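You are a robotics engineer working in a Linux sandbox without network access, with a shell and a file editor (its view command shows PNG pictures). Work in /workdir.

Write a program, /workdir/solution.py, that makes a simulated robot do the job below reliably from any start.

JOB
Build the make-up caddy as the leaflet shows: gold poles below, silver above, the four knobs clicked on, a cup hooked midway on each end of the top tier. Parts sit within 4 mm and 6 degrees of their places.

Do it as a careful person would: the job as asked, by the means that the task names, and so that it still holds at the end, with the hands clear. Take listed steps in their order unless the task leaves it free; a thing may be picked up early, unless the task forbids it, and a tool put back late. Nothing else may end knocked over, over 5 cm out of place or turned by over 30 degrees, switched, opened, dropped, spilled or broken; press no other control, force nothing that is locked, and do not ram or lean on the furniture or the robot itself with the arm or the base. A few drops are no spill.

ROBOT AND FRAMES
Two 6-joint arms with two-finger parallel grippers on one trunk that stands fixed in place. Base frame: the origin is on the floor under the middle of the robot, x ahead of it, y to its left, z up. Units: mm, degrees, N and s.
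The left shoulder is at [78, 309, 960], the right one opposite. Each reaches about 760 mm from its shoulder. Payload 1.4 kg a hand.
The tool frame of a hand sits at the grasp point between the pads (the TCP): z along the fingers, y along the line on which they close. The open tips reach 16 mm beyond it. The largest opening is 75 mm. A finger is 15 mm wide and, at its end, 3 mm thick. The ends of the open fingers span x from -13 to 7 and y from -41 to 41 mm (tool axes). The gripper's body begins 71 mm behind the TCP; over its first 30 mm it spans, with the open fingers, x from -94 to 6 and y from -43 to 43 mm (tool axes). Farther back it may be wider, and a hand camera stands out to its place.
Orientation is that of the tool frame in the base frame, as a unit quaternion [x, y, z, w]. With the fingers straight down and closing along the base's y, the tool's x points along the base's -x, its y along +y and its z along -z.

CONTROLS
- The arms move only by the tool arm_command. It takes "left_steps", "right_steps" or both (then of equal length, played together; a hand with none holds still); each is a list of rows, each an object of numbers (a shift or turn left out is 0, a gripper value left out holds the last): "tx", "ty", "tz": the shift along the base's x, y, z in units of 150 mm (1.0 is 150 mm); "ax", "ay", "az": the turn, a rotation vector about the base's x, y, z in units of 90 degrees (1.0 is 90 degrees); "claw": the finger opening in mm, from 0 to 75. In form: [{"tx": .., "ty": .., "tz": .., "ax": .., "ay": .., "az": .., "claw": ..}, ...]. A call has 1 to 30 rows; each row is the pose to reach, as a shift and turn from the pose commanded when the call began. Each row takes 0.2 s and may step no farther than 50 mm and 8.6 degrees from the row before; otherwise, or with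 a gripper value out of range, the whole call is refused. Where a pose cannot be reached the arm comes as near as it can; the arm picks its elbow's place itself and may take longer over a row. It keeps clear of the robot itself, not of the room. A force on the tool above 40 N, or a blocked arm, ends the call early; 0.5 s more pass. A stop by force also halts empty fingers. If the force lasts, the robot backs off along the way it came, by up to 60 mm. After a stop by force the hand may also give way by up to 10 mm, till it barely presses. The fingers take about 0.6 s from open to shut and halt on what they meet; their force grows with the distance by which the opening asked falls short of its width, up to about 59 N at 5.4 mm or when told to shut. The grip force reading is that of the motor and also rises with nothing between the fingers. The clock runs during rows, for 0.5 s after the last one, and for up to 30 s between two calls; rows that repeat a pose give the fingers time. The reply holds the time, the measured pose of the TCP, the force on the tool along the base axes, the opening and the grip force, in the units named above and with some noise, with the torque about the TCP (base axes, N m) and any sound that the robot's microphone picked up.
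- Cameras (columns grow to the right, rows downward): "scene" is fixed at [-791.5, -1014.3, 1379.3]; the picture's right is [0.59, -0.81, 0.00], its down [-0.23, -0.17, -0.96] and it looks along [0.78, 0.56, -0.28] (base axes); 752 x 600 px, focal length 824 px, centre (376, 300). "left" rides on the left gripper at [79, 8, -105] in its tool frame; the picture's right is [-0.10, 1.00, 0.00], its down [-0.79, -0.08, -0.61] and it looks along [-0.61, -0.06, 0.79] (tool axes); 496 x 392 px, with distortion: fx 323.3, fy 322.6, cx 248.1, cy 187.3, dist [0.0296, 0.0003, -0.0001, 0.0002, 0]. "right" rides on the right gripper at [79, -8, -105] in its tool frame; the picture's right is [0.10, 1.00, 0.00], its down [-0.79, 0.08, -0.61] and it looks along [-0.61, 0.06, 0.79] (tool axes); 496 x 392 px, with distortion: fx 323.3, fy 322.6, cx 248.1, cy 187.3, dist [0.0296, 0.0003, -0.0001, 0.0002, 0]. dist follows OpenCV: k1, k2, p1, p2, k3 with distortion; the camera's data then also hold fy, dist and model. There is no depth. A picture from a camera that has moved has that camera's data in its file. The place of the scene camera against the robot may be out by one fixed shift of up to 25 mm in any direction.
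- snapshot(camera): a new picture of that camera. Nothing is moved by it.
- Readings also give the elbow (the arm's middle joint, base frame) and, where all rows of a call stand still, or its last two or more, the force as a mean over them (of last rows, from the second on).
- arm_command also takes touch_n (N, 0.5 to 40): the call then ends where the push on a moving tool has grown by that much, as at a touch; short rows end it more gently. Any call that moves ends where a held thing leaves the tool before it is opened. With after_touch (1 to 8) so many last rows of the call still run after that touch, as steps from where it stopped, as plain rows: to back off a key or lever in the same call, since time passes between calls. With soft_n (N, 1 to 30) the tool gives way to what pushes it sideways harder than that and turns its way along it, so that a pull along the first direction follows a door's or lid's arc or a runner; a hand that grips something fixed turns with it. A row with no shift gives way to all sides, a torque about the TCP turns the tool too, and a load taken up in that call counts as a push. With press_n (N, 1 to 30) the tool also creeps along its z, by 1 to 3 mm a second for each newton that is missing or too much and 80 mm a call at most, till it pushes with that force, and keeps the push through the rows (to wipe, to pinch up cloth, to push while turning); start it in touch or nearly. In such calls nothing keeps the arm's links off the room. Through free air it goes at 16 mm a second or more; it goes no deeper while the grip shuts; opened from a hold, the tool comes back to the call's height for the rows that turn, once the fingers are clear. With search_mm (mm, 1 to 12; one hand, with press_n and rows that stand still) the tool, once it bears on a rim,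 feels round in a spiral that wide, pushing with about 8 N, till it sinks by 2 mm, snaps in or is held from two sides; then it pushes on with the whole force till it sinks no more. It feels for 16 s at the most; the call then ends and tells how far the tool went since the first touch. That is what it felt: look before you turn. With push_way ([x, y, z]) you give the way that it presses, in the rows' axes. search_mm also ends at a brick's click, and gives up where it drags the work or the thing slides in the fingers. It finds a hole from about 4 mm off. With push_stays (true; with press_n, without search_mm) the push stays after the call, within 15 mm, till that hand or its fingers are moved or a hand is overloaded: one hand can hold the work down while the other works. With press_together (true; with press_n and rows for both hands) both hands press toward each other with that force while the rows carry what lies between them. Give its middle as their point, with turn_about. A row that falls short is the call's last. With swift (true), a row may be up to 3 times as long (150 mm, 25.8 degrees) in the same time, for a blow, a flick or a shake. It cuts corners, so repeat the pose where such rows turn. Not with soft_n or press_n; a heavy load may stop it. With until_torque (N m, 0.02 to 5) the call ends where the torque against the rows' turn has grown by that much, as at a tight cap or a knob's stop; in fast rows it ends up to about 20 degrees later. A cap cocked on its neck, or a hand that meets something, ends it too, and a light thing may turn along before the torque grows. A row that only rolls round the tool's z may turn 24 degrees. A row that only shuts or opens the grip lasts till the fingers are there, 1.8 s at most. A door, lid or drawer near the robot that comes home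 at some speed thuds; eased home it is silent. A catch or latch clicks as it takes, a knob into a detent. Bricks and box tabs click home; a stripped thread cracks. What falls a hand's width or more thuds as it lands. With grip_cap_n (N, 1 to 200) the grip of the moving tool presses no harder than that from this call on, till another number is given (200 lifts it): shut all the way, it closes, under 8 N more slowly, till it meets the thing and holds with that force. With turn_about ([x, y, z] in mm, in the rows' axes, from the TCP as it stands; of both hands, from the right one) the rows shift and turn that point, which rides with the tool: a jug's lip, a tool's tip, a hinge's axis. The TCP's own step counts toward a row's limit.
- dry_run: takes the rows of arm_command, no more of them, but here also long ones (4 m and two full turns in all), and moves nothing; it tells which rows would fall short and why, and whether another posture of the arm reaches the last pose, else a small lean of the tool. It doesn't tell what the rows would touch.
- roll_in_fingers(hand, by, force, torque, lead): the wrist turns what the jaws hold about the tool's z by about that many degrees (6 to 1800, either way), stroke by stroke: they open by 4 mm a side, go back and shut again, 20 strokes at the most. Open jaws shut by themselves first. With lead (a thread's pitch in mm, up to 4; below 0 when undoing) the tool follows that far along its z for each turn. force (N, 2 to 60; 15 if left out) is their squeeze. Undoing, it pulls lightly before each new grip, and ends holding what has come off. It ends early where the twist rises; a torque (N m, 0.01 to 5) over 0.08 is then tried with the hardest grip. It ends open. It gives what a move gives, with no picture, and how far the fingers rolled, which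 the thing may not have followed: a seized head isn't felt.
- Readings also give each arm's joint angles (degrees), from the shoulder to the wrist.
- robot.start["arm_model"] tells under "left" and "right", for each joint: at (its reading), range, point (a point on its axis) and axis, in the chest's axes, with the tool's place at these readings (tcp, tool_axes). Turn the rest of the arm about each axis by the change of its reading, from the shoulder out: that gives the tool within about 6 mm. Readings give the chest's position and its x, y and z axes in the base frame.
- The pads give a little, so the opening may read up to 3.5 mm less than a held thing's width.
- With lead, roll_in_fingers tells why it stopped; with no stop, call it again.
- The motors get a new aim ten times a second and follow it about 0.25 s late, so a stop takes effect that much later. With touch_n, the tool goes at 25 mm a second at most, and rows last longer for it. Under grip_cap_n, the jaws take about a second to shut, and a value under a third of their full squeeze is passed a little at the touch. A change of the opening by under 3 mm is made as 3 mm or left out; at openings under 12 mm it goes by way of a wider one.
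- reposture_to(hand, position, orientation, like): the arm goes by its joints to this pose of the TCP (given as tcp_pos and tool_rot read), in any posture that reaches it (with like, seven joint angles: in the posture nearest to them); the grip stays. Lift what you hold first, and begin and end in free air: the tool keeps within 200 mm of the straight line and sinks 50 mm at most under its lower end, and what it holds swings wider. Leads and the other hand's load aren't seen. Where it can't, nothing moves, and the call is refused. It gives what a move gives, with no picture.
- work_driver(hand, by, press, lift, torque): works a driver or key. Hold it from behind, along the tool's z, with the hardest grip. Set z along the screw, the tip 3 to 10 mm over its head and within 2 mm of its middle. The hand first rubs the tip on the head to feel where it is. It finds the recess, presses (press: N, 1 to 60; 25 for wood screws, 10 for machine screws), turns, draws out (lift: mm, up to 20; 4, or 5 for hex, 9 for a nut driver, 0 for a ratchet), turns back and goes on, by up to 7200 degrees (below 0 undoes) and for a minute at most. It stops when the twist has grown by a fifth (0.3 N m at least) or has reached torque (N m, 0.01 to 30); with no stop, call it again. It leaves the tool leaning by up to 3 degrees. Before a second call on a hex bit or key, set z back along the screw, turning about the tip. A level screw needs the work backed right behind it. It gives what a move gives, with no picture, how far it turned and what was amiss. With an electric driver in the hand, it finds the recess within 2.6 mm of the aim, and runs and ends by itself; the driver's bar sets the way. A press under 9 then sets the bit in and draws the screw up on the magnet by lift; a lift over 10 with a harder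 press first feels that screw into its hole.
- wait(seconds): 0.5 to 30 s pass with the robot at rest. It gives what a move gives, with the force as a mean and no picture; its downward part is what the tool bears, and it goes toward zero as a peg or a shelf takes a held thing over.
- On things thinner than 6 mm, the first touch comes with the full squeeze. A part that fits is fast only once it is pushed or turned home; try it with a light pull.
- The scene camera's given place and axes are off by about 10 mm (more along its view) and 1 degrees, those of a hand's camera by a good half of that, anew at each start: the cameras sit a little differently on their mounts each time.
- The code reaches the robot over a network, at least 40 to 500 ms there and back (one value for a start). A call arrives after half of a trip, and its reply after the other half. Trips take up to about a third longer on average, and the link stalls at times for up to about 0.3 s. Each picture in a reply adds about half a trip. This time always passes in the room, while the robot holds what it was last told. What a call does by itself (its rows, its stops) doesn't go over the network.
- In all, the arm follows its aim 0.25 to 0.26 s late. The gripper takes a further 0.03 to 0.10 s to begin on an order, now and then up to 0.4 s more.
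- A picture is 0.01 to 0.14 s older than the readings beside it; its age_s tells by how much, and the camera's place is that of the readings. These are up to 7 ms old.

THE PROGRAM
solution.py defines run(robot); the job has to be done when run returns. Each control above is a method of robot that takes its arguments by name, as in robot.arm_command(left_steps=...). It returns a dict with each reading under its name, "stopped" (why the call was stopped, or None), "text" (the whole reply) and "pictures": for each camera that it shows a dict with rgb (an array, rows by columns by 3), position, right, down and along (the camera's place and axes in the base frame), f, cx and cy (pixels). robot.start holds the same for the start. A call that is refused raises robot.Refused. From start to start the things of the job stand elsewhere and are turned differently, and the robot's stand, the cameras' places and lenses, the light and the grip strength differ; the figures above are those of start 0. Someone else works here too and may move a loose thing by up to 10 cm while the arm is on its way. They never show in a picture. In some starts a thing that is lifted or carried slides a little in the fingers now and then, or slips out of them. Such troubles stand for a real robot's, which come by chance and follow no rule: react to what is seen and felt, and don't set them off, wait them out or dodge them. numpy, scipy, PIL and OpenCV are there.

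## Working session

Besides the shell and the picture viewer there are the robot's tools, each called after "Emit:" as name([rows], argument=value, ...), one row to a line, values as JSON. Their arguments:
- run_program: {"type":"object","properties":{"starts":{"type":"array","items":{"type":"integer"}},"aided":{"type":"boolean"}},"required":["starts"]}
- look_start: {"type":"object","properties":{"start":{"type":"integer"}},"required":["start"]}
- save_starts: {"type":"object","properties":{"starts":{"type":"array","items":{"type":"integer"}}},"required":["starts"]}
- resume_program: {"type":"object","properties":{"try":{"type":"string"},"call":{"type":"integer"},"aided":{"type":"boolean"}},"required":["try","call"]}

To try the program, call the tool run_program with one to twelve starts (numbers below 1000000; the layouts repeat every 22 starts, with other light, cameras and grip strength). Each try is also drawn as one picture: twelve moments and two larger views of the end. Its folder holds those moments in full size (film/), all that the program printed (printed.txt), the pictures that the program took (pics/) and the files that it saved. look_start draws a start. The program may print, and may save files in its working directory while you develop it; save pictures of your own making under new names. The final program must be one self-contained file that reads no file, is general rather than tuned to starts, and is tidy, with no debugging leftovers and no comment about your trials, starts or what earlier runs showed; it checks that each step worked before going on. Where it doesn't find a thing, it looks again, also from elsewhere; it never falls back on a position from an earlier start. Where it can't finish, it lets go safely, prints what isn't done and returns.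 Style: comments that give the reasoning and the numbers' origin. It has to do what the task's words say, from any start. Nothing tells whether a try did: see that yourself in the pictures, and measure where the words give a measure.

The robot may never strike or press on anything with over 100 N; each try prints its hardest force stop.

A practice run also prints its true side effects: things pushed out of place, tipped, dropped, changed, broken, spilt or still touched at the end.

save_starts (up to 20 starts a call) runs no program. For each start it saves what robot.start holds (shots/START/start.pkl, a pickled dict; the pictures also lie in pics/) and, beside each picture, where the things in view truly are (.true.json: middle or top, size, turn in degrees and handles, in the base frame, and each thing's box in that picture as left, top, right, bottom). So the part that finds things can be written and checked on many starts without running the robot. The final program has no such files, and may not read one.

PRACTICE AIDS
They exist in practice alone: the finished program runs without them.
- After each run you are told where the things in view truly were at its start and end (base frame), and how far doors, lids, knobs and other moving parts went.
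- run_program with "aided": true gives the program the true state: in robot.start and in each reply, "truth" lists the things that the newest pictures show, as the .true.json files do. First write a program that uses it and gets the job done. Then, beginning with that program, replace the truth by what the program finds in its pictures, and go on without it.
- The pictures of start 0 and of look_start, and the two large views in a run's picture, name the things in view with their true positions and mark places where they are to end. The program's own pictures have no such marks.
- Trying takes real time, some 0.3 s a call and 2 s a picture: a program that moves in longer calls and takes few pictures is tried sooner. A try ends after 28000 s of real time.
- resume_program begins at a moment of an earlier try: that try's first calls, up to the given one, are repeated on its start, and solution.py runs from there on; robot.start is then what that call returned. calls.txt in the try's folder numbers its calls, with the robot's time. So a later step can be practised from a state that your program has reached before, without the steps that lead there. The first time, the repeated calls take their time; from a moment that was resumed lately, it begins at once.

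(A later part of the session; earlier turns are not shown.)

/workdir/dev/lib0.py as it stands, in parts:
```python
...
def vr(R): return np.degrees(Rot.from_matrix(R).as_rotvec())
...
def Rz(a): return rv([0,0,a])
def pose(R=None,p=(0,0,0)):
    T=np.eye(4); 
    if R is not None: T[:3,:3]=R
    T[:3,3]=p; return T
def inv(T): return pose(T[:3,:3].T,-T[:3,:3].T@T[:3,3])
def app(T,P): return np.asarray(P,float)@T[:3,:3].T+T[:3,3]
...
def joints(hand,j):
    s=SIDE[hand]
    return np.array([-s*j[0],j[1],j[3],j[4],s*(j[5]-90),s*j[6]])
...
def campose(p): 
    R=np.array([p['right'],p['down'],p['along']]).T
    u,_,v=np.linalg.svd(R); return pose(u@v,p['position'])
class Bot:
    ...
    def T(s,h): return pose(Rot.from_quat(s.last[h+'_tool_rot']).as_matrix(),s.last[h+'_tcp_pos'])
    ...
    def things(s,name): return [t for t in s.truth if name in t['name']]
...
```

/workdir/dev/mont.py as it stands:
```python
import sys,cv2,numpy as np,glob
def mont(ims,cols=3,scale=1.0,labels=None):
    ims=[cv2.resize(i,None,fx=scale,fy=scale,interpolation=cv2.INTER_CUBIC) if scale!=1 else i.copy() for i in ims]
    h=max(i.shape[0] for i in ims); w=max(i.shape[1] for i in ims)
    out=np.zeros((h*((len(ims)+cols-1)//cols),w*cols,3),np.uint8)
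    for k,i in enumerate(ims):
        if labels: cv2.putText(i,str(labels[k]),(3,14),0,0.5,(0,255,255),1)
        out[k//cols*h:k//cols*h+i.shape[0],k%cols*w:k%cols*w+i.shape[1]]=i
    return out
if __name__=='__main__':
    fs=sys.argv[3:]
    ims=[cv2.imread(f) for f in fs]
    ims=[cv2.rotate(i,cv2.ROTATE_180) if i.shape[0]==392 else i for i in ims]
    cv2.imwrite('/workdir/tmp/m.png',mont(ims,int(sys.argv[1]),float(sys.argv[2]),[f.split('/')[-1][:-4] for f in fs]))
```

View /workdir/tmp/m.png

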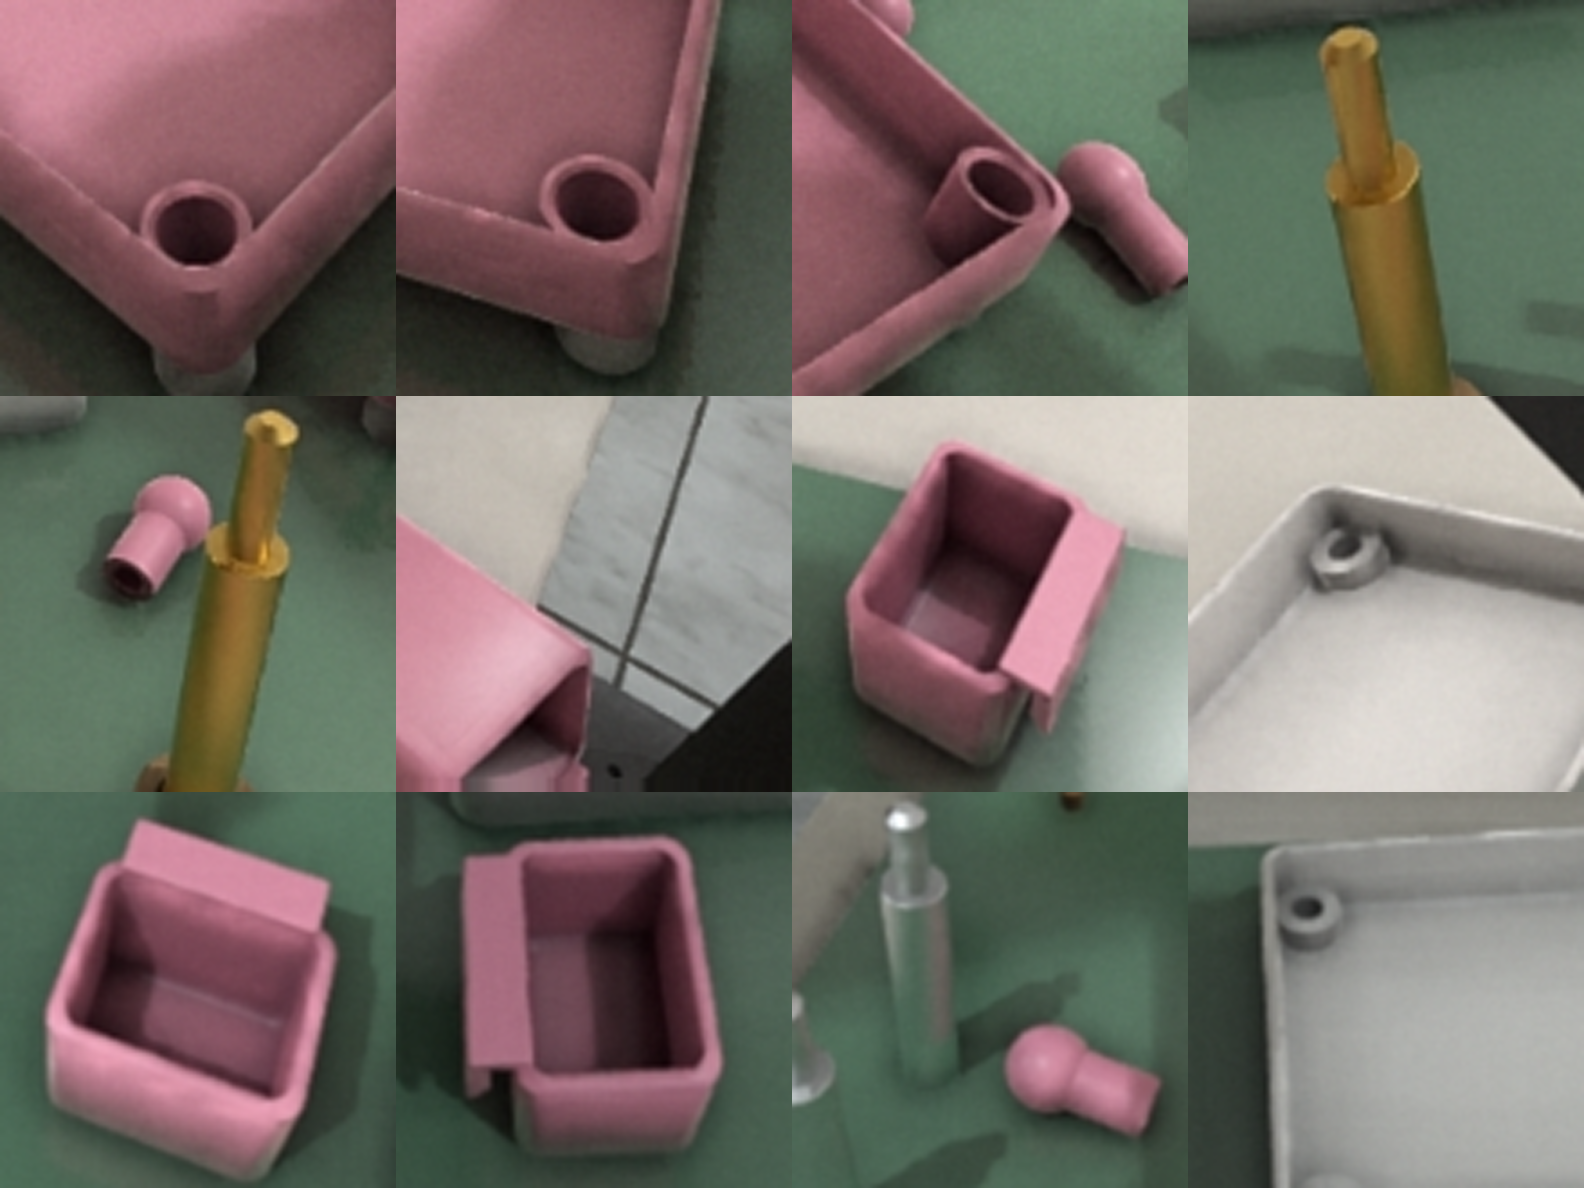

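```bash
cd /workdir; cat > dev/vis0.py <<'EOF'
from lib0 import *
OUTLINE,DARK,ANY=1,2,3
def circle(r,z,at=(0,0),n=20):
    a=np.arange(n)*2*np.pi/n; r=r*2/(1+math.cos(math.pi/n))
    return np.c_[at[0]+r*np.cos(a),at[1]+r*np.sin(a),np.full(n,float(z))]
def rrect(hx,hy,r,z,at=(0,0),n=4):
    pts=[]
    for k,(sx,sy) in enumerate([(1,1),(-1,1),(-1,-1),(1,-1)]):
        for a in (k+np.linspace(0,1,n))*np.pi/2:
            pts.append([at[0]+sx*(hx-r)+r*math.cos(a),at[1]+sy*(hy-r)+r*math.sin(a),z])
    return np.array(pts,float)
class Shape:
    """lofts: list of rings [(points, kind)], from the underside outward, up and inward."""
    def __init__(s,lofts):
        V,Q,E=[],[],[]
        for loft in lofts:
            n=len(loft[0][0]); v0=len(V); q0=len(Q); m=len(loft)
            for ring,_ in loft: V.extend(ring)
            for k in range(m-1):
                for i in range(n):
                    j=(i+1)%n; a=v0+k*n
                    Q.append([a+i,a+j,a+n+j,a+n+i])
                    E.append([a+j,a+n+j,q0+k*n+i,q0+k*n+j,0])
                    if k: E.append([a+i,a+j,q0+k*n+i,q0+(k-1)*n+i,loft[k][1]])
        s.V,s.Q,s.E=np.array(V),np.array(Q),np.array(E)
        P=s.V[s.Q]; s.N=np.cross(P[:,2]-P[:,0],P[:,3]-P[:,1]); s.mid=P.mean(1)
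def lathe(prof,at=(0,0),n=20): return [(circle(max(p[0],1e-3),p[1],at,n),p[2] if len(p)>2 else 0) for p in prof]
def tray(hx,hy,r,z0,z1,wall,floor,at=(0,0),kinds=(0,0,DARK,0),n=4,bev=0.0):
    c=lambda z:(rrect(.01,.01,.005,z,at,n),0)
    return [c(z0),(rrect(hx-bev,hy-bev,r-bev,z0,at,n),kinds[0]),(rrect(hx,hy,r,z0+bev+.01,at,n),0),(rrect(hx,hy,r,z1,at,n),kinds[1]),(rrect(hx-wall,hy-wall,max(r-wall,.5),z1,at,n),kinds[2]),
            (rrect(hx-wall,hy-wall,max(r-wall,.5),floor,at,n),kinds[3]),c(floor)]
def box(x0,x1,y0,y1,z0,z1,kind=0):
    r=lambda z,k=1:np.array([[x1,y1,z],[x0,y1,z],[x0,y0,z],[x1,y0,z]],float)*[k,k,1]+(1-k)*np.array([(x0+x1)/2,(y0+y1)/2,0])
    return [(r(z0,1e-3),0),(r(z0),0),(r(z1),kind),(r(z1,1e-3),0)]
CORN=[(1,1),(-1,1),(-1,-1),(1,-1)]
DIM=dict(px=87,py=47,b_r=9,b_z0=16,b_wall=2,b_floor=18,s_out=10,s_in=7.5,s_top=42,s_ch=1.0,b_bev=1.0,
  t_r=9,t_wall=2,t_floor=2,t_bo=8,t_bi=4.3,t_bz=8,t_bev=1.0,g_sh=92,v_sh=64,pin=4,tip=3,tipr=1.5,
  c_x=18,c_y=21,c_h=43,c_r=5,c_wall=2.5,h_x=26,h_y=18,h_z=45,h_lip=32,h_in=15.5,k_r=10.5,k_s=7,k_z=25.5,k_b=4.2,
  m_x=140,m_y=390,m_h=9,hold_r=12,hold_h=15,b_top=42,t_top=26)
def shapes(d):
    g=type('D',(),d); S={}
    holes=[(a*g.px,b*g.py) for a,b in CORN]
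    S['base']=Shape([tray(100,60,g.b_r,g.b_z0,g.b_top,g.b_wall,g.b_floor,kinds=(0,0,0,0),bev=g.b_bev)]+[lathe([(0,g.b_floor),(g.s_out,g.b_floor),(g.s_out,g.s_top),(g.s_in+g.s_ch,g.s_top),(g.s_in,g.s_top-g.s_ch,DARK),(g.s_in,g.b_floor+.5),(0,g.b_floor+.5)],h) for h in holes])
    S['tier']=Shape([tray(100,60,g.t_r,0,g.t_top,g.t_wall,g.t_floor,kinds=(0,0,0,0),bev=g.t_bev)]+[lathe([(0,g.t_floor),(g.t_bo,g.t_floor),(g.t_bo,g.t_bz),(g.t_bi,g.t_bz,DARK),(g.t_bi,g.t_floor+.5),(0,g.t_floor+.5)],h,16) for h in holes])
    for n,sh,L in (('gold',g.g_sh,118),('silver',g.v_sh,87)):
        S[n]=Shape([lathe([(0,0),(7,0),(7,sh,ANY),(g.pin,sh),(g.pin,L-g.tip),(g.tipr,L),(0,L)])])
    S['cup']=Shape([tray(g.c_x,g.c_y,g.c_r,0,g.c_h,g.c_wall,2,bev=1.0),box(g.h_in,g.h_x,-g.h_y,g.h_y,g.c_h,g.h_z),box(g.h_x-2,g.h_x,-g.h_y,g.h_y,g.h_lip,g.c_h)])
    a0=-math.acos(g.k_s/g.k_r)
    S['knob']=Shape([lathe([(0,15),(g.k_b,15),(g.k_b,0,DARK),(g.k_s,0)]+[(g.k_r*math.cos(a),g.k_z+g.k_r*math.sin(a)) for a in np.linspace(a0,np.pi/2,12)])])
    S['mat']=Shape([box(-g.m_x,g.m_x,-g.m_y,g.m_y,-.01,0,ANY)])
    S['holder']=Shape([lathe([(0,0),(g.hold_r,0),(g.hold_r,g.hold_h),(0,g.hold_h)])])
    return S
class View:
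    def __init__(s,p):
        s.p=p; s.T=campose(p); s.T0=s.T.copy(); s.rgb=p['rgb']; s.h,s.w=s.rgb.shape[:2]
        s.f=np.array([p['f'],p.get('fy',p['f'])]); s.c=np.array([p['cx'],p['cy']]); s.k=p['dist'][0] if 'dist' in p else 0.
        I=s.rgb.astype(np.float32); B=cv2.GaussianBlur(I,(0,0),1.0)+8
        u=np.log(B[...,0]/B[...,1]); v=np.log(B[...,2]/B[...,1]); L=B.mean(2)
        m=(L>np.percentile(L,60))&(L<250)&(abs(u)<.25)&(abs(v)<.3)
        s.wb=np.array([np.exp(-np.median(u[m])),1,np.exp(-np.median(v[m])-.05)],np.float32)
        s.I=I*s.wb; u=u+np.log(s.wb[0]); v=v+np.log(s.wb[2])
        s.pink=(u>.2)&(v>-.05); s.u,s.v=u,v
        s.dark=cv2.dilate(cv2.morphologyEx(((L<95)&(abs(u)<.12)&(abs(v)<.17)).astype(np.uint8),cv2.MORPH_OPEN,np.ones((5,5))),np.ones((7,7)))>0
    def proj(s,Pc):
        x=Pc[...,:2]/np.maximum(Pc[...,2:],1); return s.c+s.f*x*(1+s.k*np.minimum((x*x).sum(-1,keepdims=True),4))
    def ray(s,uv):
        x=(np.asarray(uv,float)-s.c)/s.f; y=x
        for _ in range(3): y=x/(1+s.k*(y*y).sum(-1,keepdims=True))
        return np.concatenate([y,np.ones(y.shape[:-1]+(1,))],-1)
def hidden(tris,Pc,slack=1.0):
    if not len(tris) or not len(Pc): return np.zeros(len(Pc),bool)
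    a,b,c=tris[:,0],tris[:,1],tris[:,2]; n=np.cross(b-a,c-a); d=(n*a).sum(1)
    P=Pc.astype(np.float32); f=lambda x:x.T.astype(np.float32)
    m=(P@f(np.cross(a,b))<0)&(P@f(np.cross(b,c))<0)&(P@f(np.cross(c,a))<0)
    i,j=np.nonzero(m); t=d[j]/(Pc[i]*n[j]).sum(1); out=np.zeros(len(Pc),bool)
    out[i[(1-t)*np.linalg.norm(Pc[i],axis=1)>slack]]=True
    return out
def front_tris(S,M):
    eye=inv(M)[:3,3]; q=S.Q[((eye-S.mid)*S.N).sum(1)>0]; V=app(M,S.V)
    return V[np.r_[q[:,[0,1,2]],q[:,[0,2,3]]]]
def contour(v,S,M,tris,gap=3.0):
    eye=inv(M)[:3,3]; fr=((eye-S.mid)*S.N).sum(1)>0; E=S.E
    f1,f2=fr[E[:,2]],fr[E[:,3]]; sil=f1!=f2
    keep=sil|((E[:,4]>0)&f1); E=E[keep]; sil=sil[keep]; f1=f1[keep]
    V=app(M,S.V); ok=(V[E[:,0],2]>20)|(V[E[:,1],2]>20); E,sil,f1=E[ok],sil[ok],f1[ok]
    uv=v.proj(V); ln=np.minimum(np.linalg.norm(uv[E[:,0]]-uv[E[:,1]],axis=1),1500)
    cum=np.cumsum(ln)
    if not len(cum): return None
    at=np.arange(gap/2,cum[-1],gap); k=np.searchsorted(cum,at); t=((cum[k]-at)/ln[k])[:,None]
    i,j=E[k,0],E[k,1]; P=V[i]*t+V[j]*(1-t); p=v.proj(P)
    d=V[j]-V[i]; tan=v.proj(P+.5*d/np.linalg.norm(d,axis=1,keepdims=True))-p; tan/=np.linalg.norm(tan,axis=1,keepdims=True)+1e-9
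    n=np.c_[-tan[:,1],tan[:,0]]*np.where(f1[k],1,-1)[:,None]   # away from the face that is seen (or from the later ring)
    ok=(P[:,2]>20)&(p[:,0]>4)&(p[:,1]>4)&(p[:,0]<v.w-5)&(p[:,1]<v.h-5)
    ok[ok]=~v.dark[p[ok,1].round().astype(int),p[ok,0].round().astype(int)]
    ok[ok]=~hidden(tris,P[ok])
    kind=E[k,4].copy(); sl=sil[k]
    # a bore's near rim hides the bore: the dark side is then the one away from the seen face
    sign=np.where((kind==DARK)&~f1[k],-1,1)
    c=dict(i=i[ok],j=j[ok],t=t[ok],n=(n*sign[:,None])[ok],kind=kind[ok],sil=sl[ok])
    own=front_tris(S,M); P=P[ok]; out=v.ray(p[ok]+2.0*n[ok])*3000
    free=~hidden(own,out)
    c['kind']=np.where(c['sil']&free,OUTLINE,c['kind'])
    c['n']=np.where((c['kind']==OUTLINE)[:,None],n[ok],c['n'])
    m=c['kind']>0
    return {a:b[m] for a,b in c.items()}
TINT={'base':'pink','cup':'pink','knob':'pink','gold':'gold','holder':'gold'}
def measure(v,p,n,kind,name,reach):
    s=np.arange(-reach-2,reach+2.01,.5,dtype=np.float32); tan=np.c_[-n[:,1],n[:,0]]
    prof=0
    for o in (-1.2,0,1.2):
        q=(p[:,None]+o*tan[:,None]+s[None,:,None]*n[:,None]).astype(np.float32)
        prof=prof+cv2.remap(v.I,q[...,0],q[...,1],cv2.INTER_LINEAR,borderMode=cv2.BORDER_REPLICATE)/3
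    g=(2*(prof[:,4:]-prof[:,:-4])+2*(prof[:,3:-1]-prof[:,1:-3]))/6; s=s[2:-2]
    lum=prof[:,2:-2].mean(2)+25; R,G,B=g[...,0],g[...,1],g[...,2]; gl=(R+G+B)/3
    mag=np.sqrt(gl**2+2*((R-gl)**2+(G-gl)**2+(B-gl)**2))
    tint=TINT.get(name)
    if tint=='pink': out=np.maximum(0,-(R-1.35*G+.35*B))*1.5
    elif tint=='gold': out=np.maximum(0,-(R*.7+.3*G-B))*1.3
    else: out=mag
    st=np.where((kind==OUTLINE)[:,None],out,np.where((kind==DARK)[:,None],np.maximum(0,gl),mag))/lum
    pk=(st[:,1:-1]>=st[:,:-2])&(st[:,1:-1]>st[:,2:])&(st[:,1:-1]>.018)
    sc=np.where(pk,np.minimum(st[:,1:-1],.15)*np.exp(-.5*(s[1:-1]/(.6*reach))**2),0)
    k=sc.argmax(1)+1; r=np.arange(len(k)); a,b,c=st[r,k-1],st[r,k],st[r,k+1]
    off=s[k]+.25*(a-c)/np.minimum(a-2*b+c,-1e-9)
    return off,np.where(sc.max(1)>0,np.minimum(b/.08,1),0)
def twist(x): return pose(Rot.from_rotvec(x[3:]).as_matrix(),x[:3])
def observe(v,things,S,reach,gap=3.0,only=None):
    Ms=[inv(v.T)@t['T'] for t in things]
    tris=np.concatenate([front_tris(S[t['name']],M) for t,M in zip(things,Ms)])
    obs=[]
    for k,(t,M) in enumerate(zip(things,Ms)):
        if only is not None and k not in only: continue
        Sh=S[t['name']]; c=contour(v,Sh,M,tris,gap*(3 if t['name']=='mat' else 1))
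        if c is None or not len(c['i']): continue
        p=v.proj(app(M,Sh.V[c['i']]*c['t']+Sh.V[c['j']]*(1-c['t'])))
        off,w=measure(v,p,c['n'],c['kind'],t['name'],reach)
        c.update(k=k,p=p,q=p+off[:,None]*c['n'],w=w,off=off); obs.append(c)
    return obs
def resid(v,things,S,obs):
    out=[]
    for c in obs:
        t=things[c['k']]; Sh=S[t['name']]
        out.append(((v.proj(app(inv(v.T)@t['T'],Sh.V[c['i']]*c['t']+Sh.V[c['j']]*(1-c['t'])))-c['q'])*c['n']).sum(1))
    return np.concatenate(out) if out else np.zeros(0)
def draw(v,obs,sc=2):
    im=cv2.resize(v.rgb[...,::-1].copy(),None,fx=sc,fy=sc,interpolation=cv2.INTER_CUBIC)
    for c in obs:
        for p,w,o,k in zip(c['p'],c['w'],c['off'],c['kind']):
            col=((0,255,0) if k==OUTLINE else (255,255,0)) if w>0 and abs(o)<1 else (0,0,255)
            cv2.circle(im,tuple(((p+.5)*sc-.5).round().astype(int).tolist()),1 if sc>2 else 0,col,-1)
    return cv2.rotate(im,cv2.ROTATE_180) if v.h==392 else im
def fit_cam(v,things,S,reaches,only=None):
    for reach in reaches:
        obs=observe(v,things,S,reach,only=only)
        if not obs: return obs
        w0=np.concatenate([c['w'] for c in obs])
        for it in range(4):
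            r=resid(v,things,S,obs); T=v.T; J=[]
            for a in range(6):
                x=np.zeros(6); x[a]=.1 if a<3 else 5e-4; v.T=T@twist(x); J.append((resid(v,things,S,obs)-r)/x[a])
            J=np.array(J).T; w=w0/(1+(r/max(.4,reach/(3+2*it)))**2)
            D=inv(v.T0)@T; e=np.r_[D[:3,3],np.radians(vr(D[:3,:3]))]; W=np.diag([1/15**2]*3+[1/.08**2]*3)*max(1,reach)**2*2
            v.T=T@twist(-np.linalg.solve(J.T@(J*w[:,None])+W,J.T@(w*r)+W@e))
    return observe(v,things,S,2,only=only)
NAMES={'base':42,'tier':26,'gold':118,'silver':87,'cup':45,'knob':36}
def from_truth(t):
    n=[k for k in NAMES if k in t['name']][0]
    return dict(name=n,T=pose(Rz(t['yaw']),np.array(t['centre'])-[0,0,NAMES[n]/2]),tilt=t['tilt'],c=t['centre'])
EOF
cat > dev/t1.py <<'EOF'
from vis0 import *
from mont import mont
S=shapes(DIM)
log=pickle.load(open('/workdir/runs/004_start19/log.pkl','rb'))
ims=[]
for p in log[::3]:
    v=View(p); th=[from_truth(t) for t in p['truth'] if 'base' in t['name']]
    t=time.time(); obs=fit_cam(v,th,S,[40,30,20,12,8,5,3,2])
    D=inv(v.T0)@v.T; print(p['cam'],v.wb,D[:3,3],vr(D[:3,:3]),np.mean(abs(obs[0]['off'])<1),round(time.time()-t,2))
    ims.append(draw(v,obs,1))
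cv2.imwrite('/workdir/tmp/m.png',mont(ims,4))
EOF
cd dev; python3 t1.py
```

```text
left [1.01 1.   1.01] [-5.35 -2.35  5.91] [-0.03 -0.41 -0.89] 0.7471264367816092 0.12
left [1.   1.   1.01] [-3.08 -3.59  6.15] [-0.01 -0.28 -1.13] 0.764367816091954 0.12
left [1.   1.   1.02] [-4.01 -3.8   7.26] [-0.32 -0.1  -1.04] 0.8021390374331551 0.11
left [1.   1.   1.01] [-4.37 -3.88  5.24] [-0.41  0.26 -1.  ] 0.732620320855615 0.11
right [0.97 1.   1.08] [ 5.97 -6.43 -6.26] [-0.01 -2.79 -0.44] 0.7583333333333333 0.13
right [0.97 1.   1.08] [-1.5  -7.08 -1.17] [-2.33 -1.42  0.8 ] 0.8415841584158416 0.11
right [0.97 1.   1.07] [ 1.73 -0.42 -5.29] [ 1.7  -2.57 -0.02] 0.7761194029850746 0.12
right [0.97 1.   1.08] [ 2.72 -5.   -5.5 ] [-1.24 -2.75 -0.25] 0.7263681592039801 0.11
```

View /workdir/tmp/m.png

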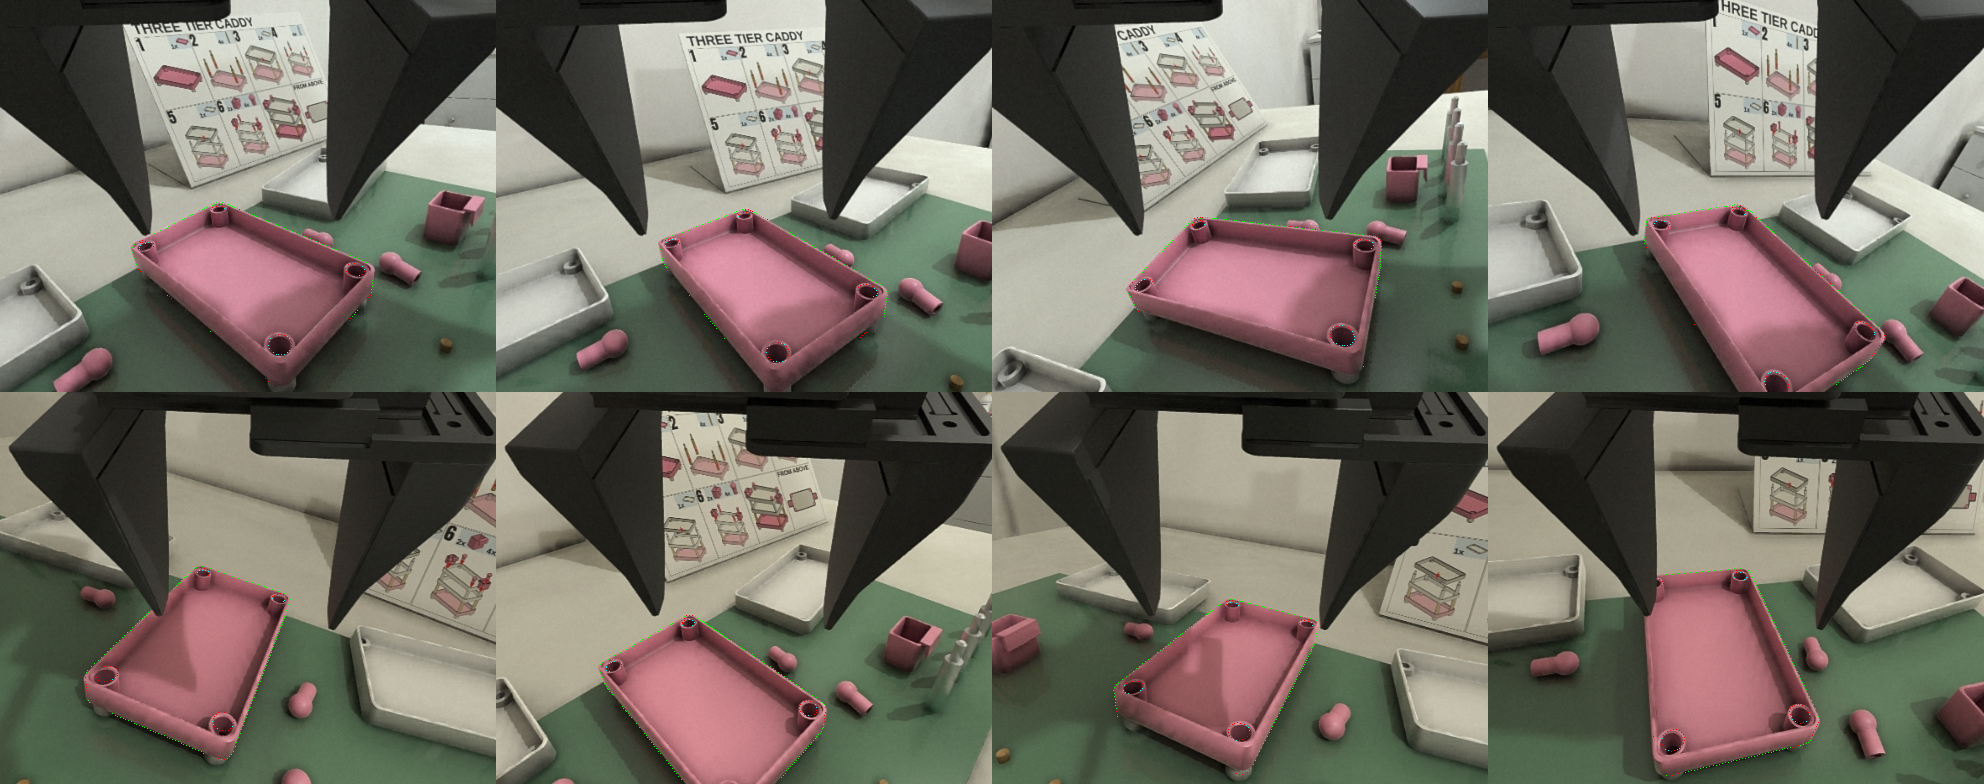

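```bash
cd /workdir/dev; cat > ba.py <<'EOF'
from vis0 import *
from mont import mont
import scipy.sparse as sp, scipy.sparse.linalg as spl
def world(log):
    th={}
    for p in log:
        for t in p['truth']:
            if 'knob' in t['name']: continue
            th[tuple(t['centre'])]=from_truth(t)
    th=[t for t in th.values() if t['tilt']<10]
    g=sorted([t for t in th if t['name']=='gold'],key=lambda t:t['c'][1]); s=sorted([t for t in th if t['name']=='silver'],key=lambda t:t['c'][1])
    P=np.array([t['c'][:2] for t in g+s]); d=P[:len(g)].mean(0)-P[len(g):].mean(0); a=math.degrees(math.atan2(d[1],d[0]))-90
    c=(np.array(g[0]['c'])+s[-1]['c'])/2; c[2]=754
    th.append(dict(name='mat',T=pose(Rz(a),c+Rz(a)@[108,0,0]),tilt=0))
    for t in g: th.append(dict(name='holder',T=t['T'].copy(),tilt=0))
    for t in th:
        t['T0']=t['T'].copy(); t['dof']=[0,1,5] if t['tilt']==0 else list(range(6))
        if t['name'] in('gold','silver','holder'): t['dof']=[0,1,3,4] if t['name']!='holder' else [0,1]
    return th
def bundle(sets,dim,free,reach,its=2,intr=False):
    S=shapes(dim); OB=[[observe(v,th,S,reach) for v in vs] for vs,th in sets]
    for it in range(its):
        S=shapes(dim); Sd=[shapes({**dim,k:dim[k]+.05}) for k in free]
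        n=len(free)+4; rows=[]; H=None; idx=[]
        for vs,th in sets:
            for v in vs: v.ix=n; n+=6
            for t in th: t['ix']=n; n+=len(t['dof'])
        H=np.zeros((n,n)); g=np.zeros(n); tot=[]
        for (vs,th),ob in zip(sets,OB):
            for v,obs in zip(vs,ob):
                if not obs: continue
                r=resid(v,th,S,obs); w=np.concatenate([c['w'] for c in obs])/(1+(r/max(.35,reach/6))**2); cols=[]; J=[]
                tot.append(r[w>0.05])
                for k in range(len(free)): cols.append(k); J.append((resid(v,th,Sd[k],obs)-r)/.05)
                if intr:
                    for k,(nm,d) in enumerate([('f',np.array([1.,1])),('c',np.array([1.,0])),('c',np.array([0,1.])),('k',.01)]):
                        o=getattr(v,nm); setattr(v,nm,o+d*.1); cols.append(len(free)+k); J.append((resid(v,th,S,obs)-r)/.1); setattr(v,nm,o)
                T=v.T
                for a in range(6):
                    x=np.zeros(6); x[a]=.1 if a<3 else 5e-4; v.T=T@twist(x); J.append((resid(v,th,S,obs)-r)/x[a]); cols.append(v.ix+a)
                v.T=T
                for c in obs:
                    t=th[c['k']]; T=t['T']
                    for m,a in enumerate(t['dof']):
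                        x=np.zeros(6); x[a]=.1 if a<3 else 5e-4; t['T']=T@twist(x); J.append((resid(v,th,S,obs)-r)/x[a]); cols.append(t['ix']+m)
                    t['T']=T
                J=np.array(J).T; H[np.ix_(cols,cols)]+=J.T@(J*w[:,None]); g[cols]+=J.T@(w*r)
            for t in th:
                D=inv(t['T0'])@t['T']; e=np.r_[D[:3,3],np.radians(vr(D[:3,:3]))][t['dof']]
                W=(np.array([1/.4**2]*3+[1/.02**2]*3)*(1e-3 if t['name']=='mat' else 1))[t['dof']]; ii=t['ix']+np.arange(len(e)); H[ii,ii]+=W; g[ii]+=W*e
            for v in vs: ii=v.ix+np.arange(6); H[ii,ii]+=[1e-2]*3+[100]*3
        ii=np.arange(len(free)+4); H[ii,ii]+=1
        x=-np.linalg.solve(H,g)
        for k,f in enumerate(free): dim[f]=round(dim[f]+x[k],3)
        for vs,th in sets:
            for v in vs:
                v.T=v.T@twist(x[v.ix:v.ix+6]); k=len(free); v.f=v.f+x[k]; v.c=v.c+x[k+1:k+3]; v.k+=.01*x[k+3]
            for t in th: d=np.zeros(6); d[t['dof']]=x[t['ix']:t['ix']+len(t['dof'])]; t['T']=t['T']@twist(d)
    r=np.concatenate(tot); print('reach',reach,'n',len(r),'med',np.median(abs(r)).round(3))
if __name__=='__main__':
    dim=dict(DIM); S=shapes(dim); sets=[]
    for run in ['004_start0','004_start19','005_start2','005_start18','005_start9','005_start12']:
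        log=pickle.load(open(f'/workdir/runs/{run}/log.pkl','rb')); th=world(log); vs=[]
        for p in log:
            v=View(p); v.run=run; only=[k for k,t in enumerate(th) if t['name'] in('base','cup','gold')]
            fit_cam(v,th,S,[40,30,20,12],only); obs=fit_cam(v,th,S,[12,8,5,3,2],[k for k,t in enumerate(th) if t['name']!='mat'])
            if not obs: continue
            q=np.mean(np.concatenate([(abs(c['off'])<1)&(c['w']>0) for c in obs]))
            if q>.45: vs.append(v)
        print(run,len(vs),len(log)); sets.append((vs,th))
    for reach in (20,12,6): bundle(sets,dim,['m_x','m_y','px','py'],reach)
    free=[k for k in dim if k not in('b_wall','b_floor','t_wall','t_floor','s_out','s_ch','t_bo','m_h','b_top') and k[0]!='k' and k not in('h_in',)]
    for reach in (4,3,3,2,2): bundle(sets,dim,free,reach)
    print({k:round(float(dim[k]),2) for k in free})
    pickle.dump((sets,dim),open('/workdir/tmp/ba.pkl','wb'))
EOF
time python3 ba.py
```

```text
004_start0 22 24
004_start19 24 24
005_start2 10 13
005_start18 18 18
005_start9 12 13
005_start12 12 13
reach 20 n 42876 med 0.862
reach 12 n 41410 med 0.586
reach 6 n 40277 med 0.452
reach 4 n 39392 med 0.351
reach 3 n 39427 med 0.3
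reach 3 n 40261 med 0.263
reach 2 n 39176 med 0.236
reach 2 n 39313 med 0.23
{'px': 88.12, 'py': 47.91, 'b_r': 8.01, 'b_z0': 15.83, 's_in': 6.88, 's_top': 40.13, 'b_bev': 2.56, 't_r': 8.23, 't_bi': 3.91, 't_bz': 12.3, 't_bev': 3.12, 'g_sh': 89.36, 'v_sh': 65.59, 'pin': 3.8, 'tip': 1.94, 'tipr': 1.82, 'c_x': 21.27, 'c_y': 21.23, 'c_h': 42.27, 'c_r': 5.56, 'c_wall': 3.27, 'h_x': 23.31, 'h_y': 20.57, 'h_z': 42.27, 'h_lip': 28.91, 'm_x': 159.37, 'm_y': 379.77, 'hold_r': 12.74, 'hold_h': 18.0, 't_top': 25.44}
real	2m18.919s
user	4m22.848s
sys	0m2.451s
```

```bash
cd /workdir/dev; cat > t2.py <<'EOF'
from ba import *
sets,dim=pickle.load(open('/workdir/tmp/ba.pkl','rb')); S=shapes(dim)
ims=[]
for si,vi in [(1,0),(2,1),(3,13),(3,9)]:
    vs,th=sets[si]; v=vs[vi]; ims.append(draw(v,observe(v,th,S,3),3)[450:,:1488])
cv2.imwrite('/workdir/tmp/m.png',mont([cv2.resize(i,None,fx=.66,fy=.66,interpolation=cv2.INTER_AREA) for i in ims],2))
for vs,th in sets:
    m=[t for t in th if t['name']=='mat'][0]
    print(vs[0].run,[ (t['name'][0],app(inv(m['T']),t['T'][:3,3])[:2].round(1).tolist()) for t in th if t['name'] in('holder','silver')])
for vs,th in sets[:2]:
    for v in vs:
        h=v.p['cam']; D=v.T@inv(v.T0); tcp=np.array(v.p['read'][h+'_tcp_pos'])
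        print(h[0],joints(h,v.p['read'][h+'_joint angles']).round(),'rot',vr(D[:3,:3]).round(1),'tcp',(app(D,tcp)-tcp).round(1))
EOF
OMP_NUM_THREADS=1 python3 t2.py
```

```text
004_start0 [('s', [-114.9, -345.6]), ('s', [-114.4, -293.6]), ('s', [-114.6, -241.6]), ('s', [-114.7, -189.5]), ('h', [-115.2, 188.7]), ('h', [-115.2, 240.6]), ('h', [-114.9, 292.6]), ('h', [-115.2, 344.6])]
004_start19 [('s', [-115.3, -346.5]), ('s', [-115.1, -294.5]), ('s', [-115.2, -242.6]), ('s', [-115.2, -190.6]), ('h', [-115.3, 187.4]), ('h', [-115.4, 239.5]), ('h', [-115.6, 291.5]), ('h', [-115.8, 343.4])]
005_start2 [('s', [-114.5, -345.0]), ('s', [-114.3, -293.0]), ('s', [-114.3, -241.2]), ('s', [-114.4, -189.2]), ('h', [-114.9, 188.9]), ('h', [-115.0, 240.8]), ('h', [-115.0, 292.8]), ('h', [-115.4, 345.0])]
005_start18 [('s', [-115.0, -345.1]), ('s', [-114.9, -292.9]), ('s', [-114.8, -240.8]), ('s', [-114.7, -188.8]), ('h', [-115.0, 189.8]), ('h', [-114.7, 241.4]), ('h', [-114.7, 293.4]), ('h', [-114.8, 345.2])]
005_start9 [('s', [-114.6, -345.5]), ('s', [-114.5, -293.5]), ('s', [-114.7, -241.7]), ('s', [-114.7, -190.3]), ('h', [-115.5, 188.0]), ('h', [-115.1, 239.8]), ('h', [-115.2, 291.8]), ('h', [-115.2, 343.4])]
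005_start12 [('s', [-114.8, -345.3]), ('s', [-114.7, -293.3]), ('s', [-114.6, -241.3]), ('s', [-114.6, -189.1]), ('h', [-114.1, 188.7]), ('h', [-114.0, 240.7]), ('h', [-114.1, 292.9]), ('h', [-114.2, 345.1])]
l [-44.  57.  30.  79.  16.  28.] rot [ 2.   0.  -2.7] tcp [-5.6  2.  -7.1]
l [-34.  31.  80.  45.   5.   1.] rot [ 2.1 -0.3 -2.5] tcp [-5.3  2.1 -6.4]
l [-19.  36.  70.  56. -20. -57.] rot [ 1.  -1.  -2.4] tcp [-4.2  4.  -4.8]
l [-35.  41.  61.  58.  -1.   4.] rot [ 1.7 -0.5 -2.8] tcp [-6.5  1.  -5.3]
l [-31.  41.  60.  58.  -2. -42.] rot [ 1.5 -0.5 -2.7] tcp [-5.9  3.4 -5.4]
l [-34.  40.  62.  62.  -4.  15.] rot [ 1.5 -0.6 -2.6] tcp [-5.2  2.2 -5.8]
l [-35.  27.  84.  43.   8.  11.] rot [ 2.1 -0.3 -2.3] tcp [-5.3  1.7 -6.9]
l [-26.  51.  41.  72.  -8. -43.] rot [ 1.1 -0.7 -2.6] tcp [-6.3  3.2 -4.3]
l [-39.  53.  35.  76.   5.  44.] rot [ 2.  -0.2 -2.8] tcp [-5.7 -0.5 -6.7]
l [-26.  19. 101.  22.  -6. -41.] rot [ 2.  -0.7 -2.1] tcp [-4.1  2.7 -6.8]
l [-36.  55.  29.  82.   1. -10.] rot [ 1.3 -0.4 -2.9] tcp [-7.   2.9 -5.1]
l [-35.  61.  26.  81.   8.  25.] rot [ 1.6 -0.  -2.9] tcp [-7.1 -0.4 -5.6]
r [26. 49. 40. 80.  6. -8.] rot [-3.1  3.1  3.6] tcp [ -0.9 -13.8  -5.6]
r [ 30.  45.  54.  70.  -6. -25.] rot [-3.6  4.   3.4] tcp [  0.3 -15.5  -3. ]
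r [15. 58. 33. 77. 26. 37.] rot [-2.3  2.3  3. ] tcp [-1.2 -9.3 -6.2]
r [26. 23. 91. 38.  2. 25.] rot [-4.2  2.9  3.2] tcp [ 3.3 -9.2 -7.1]
r [ 33.  52.  41.  74.   0. -19.] rot [-3.7  3.   3.4] tcp [  0.8 -16.8  -5.6]
r [ 35.  48.  49.  73.  -8. -24.] rot [-4.1  3.5  3.5] tcp [  0.7 -15.3  -3.9]
r [23. 32. 76. 52.  6. 49.] rot [-3.6  2.9  3.3] tcp [ 4.3 -6.2 -5.2]
r [21. 27. 87. 43. 14. 50.] rot [-3.4  2.5  3.2] tcp [ 4.8 -6.3 -6. ]
r [32. 45. 53. 69. -3. 10.] rot [-3.8  3.1  3.3] tcp [  4.  -14.   -3.7]
r [ 34.  52.  39.  74. -10. -51.] rot [-4.1  3.5  3.6] tcp [ -3.1 -16.4  -8.4]
l [-42.  41.  64.  51.   5.   1.] rot [-1.9  0.   0.2] tcp [-2.1 -6.  -9.5]
l [-28.  47.  51.  63. -20. -56.] rot [-2.   0.3  0.7] tcp [-3.3 -3.3 -6.8]
l [-39.  56.  34.  69.  -3. -43.] rot [-2.   0.5  0.2] tcp [ -3.5  -4.3 -10. ]
l [-43.  37.  69.  49.   8.  10.] rot [-1.8 -0.1  0.4] tcp [-0.4 -4.3 -9.8]
l [-35.  26.  90.  25.  -5. -40.] rot [-1.9  0.2 -0.3] tcp [-2.2 -5.  -7.5]
l [-39.  52.  39.  72.   3. -14.] rot [-2.  -0.1  0.8] tcp [-2.5 -3.2 -9.6]
l [-39.  46.  53.  56.   2. -22.] rot [-1.9  0.1  0.4] tcp [ -2.   -3.4 -10.4]
l [-43.  45.  50.  62.   3. -27.] rot [-2.   0.3  0.4] tcp [ -3.2  -4.5 -11.6]
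l [-40.  55.  31.  75.   5.  31.] rot [-1.7 -0.5  0.5] tcp [-1.7 -5.8 -9.3]
l [-32.  49.  50.  59. -12.   7.] rot [-1.7 -0.3  0.9] tcp [-1.2 -4.6 -7.3]
l [-33.  50.  47.  64. -11. -10.] rot [-1.9 -0.2  0.9] tcp [-2.1 -4.  -7.7]
l [-34.  56.  34.  74.  -5. -13.] rot [-2.  -0.1  1. ] tcp [-2.1 -3.  -8.4]
r [ 25.  22.  90.  50. -10.  -8.] rot [-2.2 -0.7 -2.2] tcp [-6.8 -2.5 -0.5]
r [ 21.  52.  40.  82.  -0. -37.] rot [-3.1 -0.8 -1.8] tcp [-8.   0.5 -1.3]
r [17. 38. 59. 73.  7. 32.] rot [-2.8  0.6 -2.2] tcp [-5.6 -6.8  0.8]
r [ 31.  35.  62.  75. -14. -79.] rot [-2.7 -1.6 -1.9] tcp [-4.1  0.8 -2.3]
r [ 24.  27.  80.  60.  -4. -53.] rot [-2.8 -0.7 -2.3] tcp [-5.5 -0.4 -2.3]
r [16. 41. 57. 67.  7. 53.] rot [-2.6  0.9 -2.4] tcp [-3.6 -8.4  1. ]
r [ 20.   8. 112.  31.   2.   2.] rot [-1.6  0.5 -2.9] tcp [-6.1 -6.3 -3.6]
r [12. 39. 58. 71.  8.  4.] rot [-2.7  0.7 -2.4] tcp [-7.  -3.7 -0.1]
r [ 28.  26.  81.  62. -11. -32.] rot [-2.6 -1.1 -2.2] tcp [-6.  -2.2 -1.1]
r [ 28.  41.  60.  73.  -9. -45.] rot [-2.9 -1.2 -2.1] tcp [-5.6 -1.7 -0.2]
r [21. 49. 48. 81.  4. 33.] rot [-3.2 -0.  -1.8] tcp [-4.1 -6.4  2.6]
r [ 29.  18.  96.  50. -12. -24.] rot [-2.3 -0.9 -2.4] tcp [-5.7 -3.8 -0.8]
```

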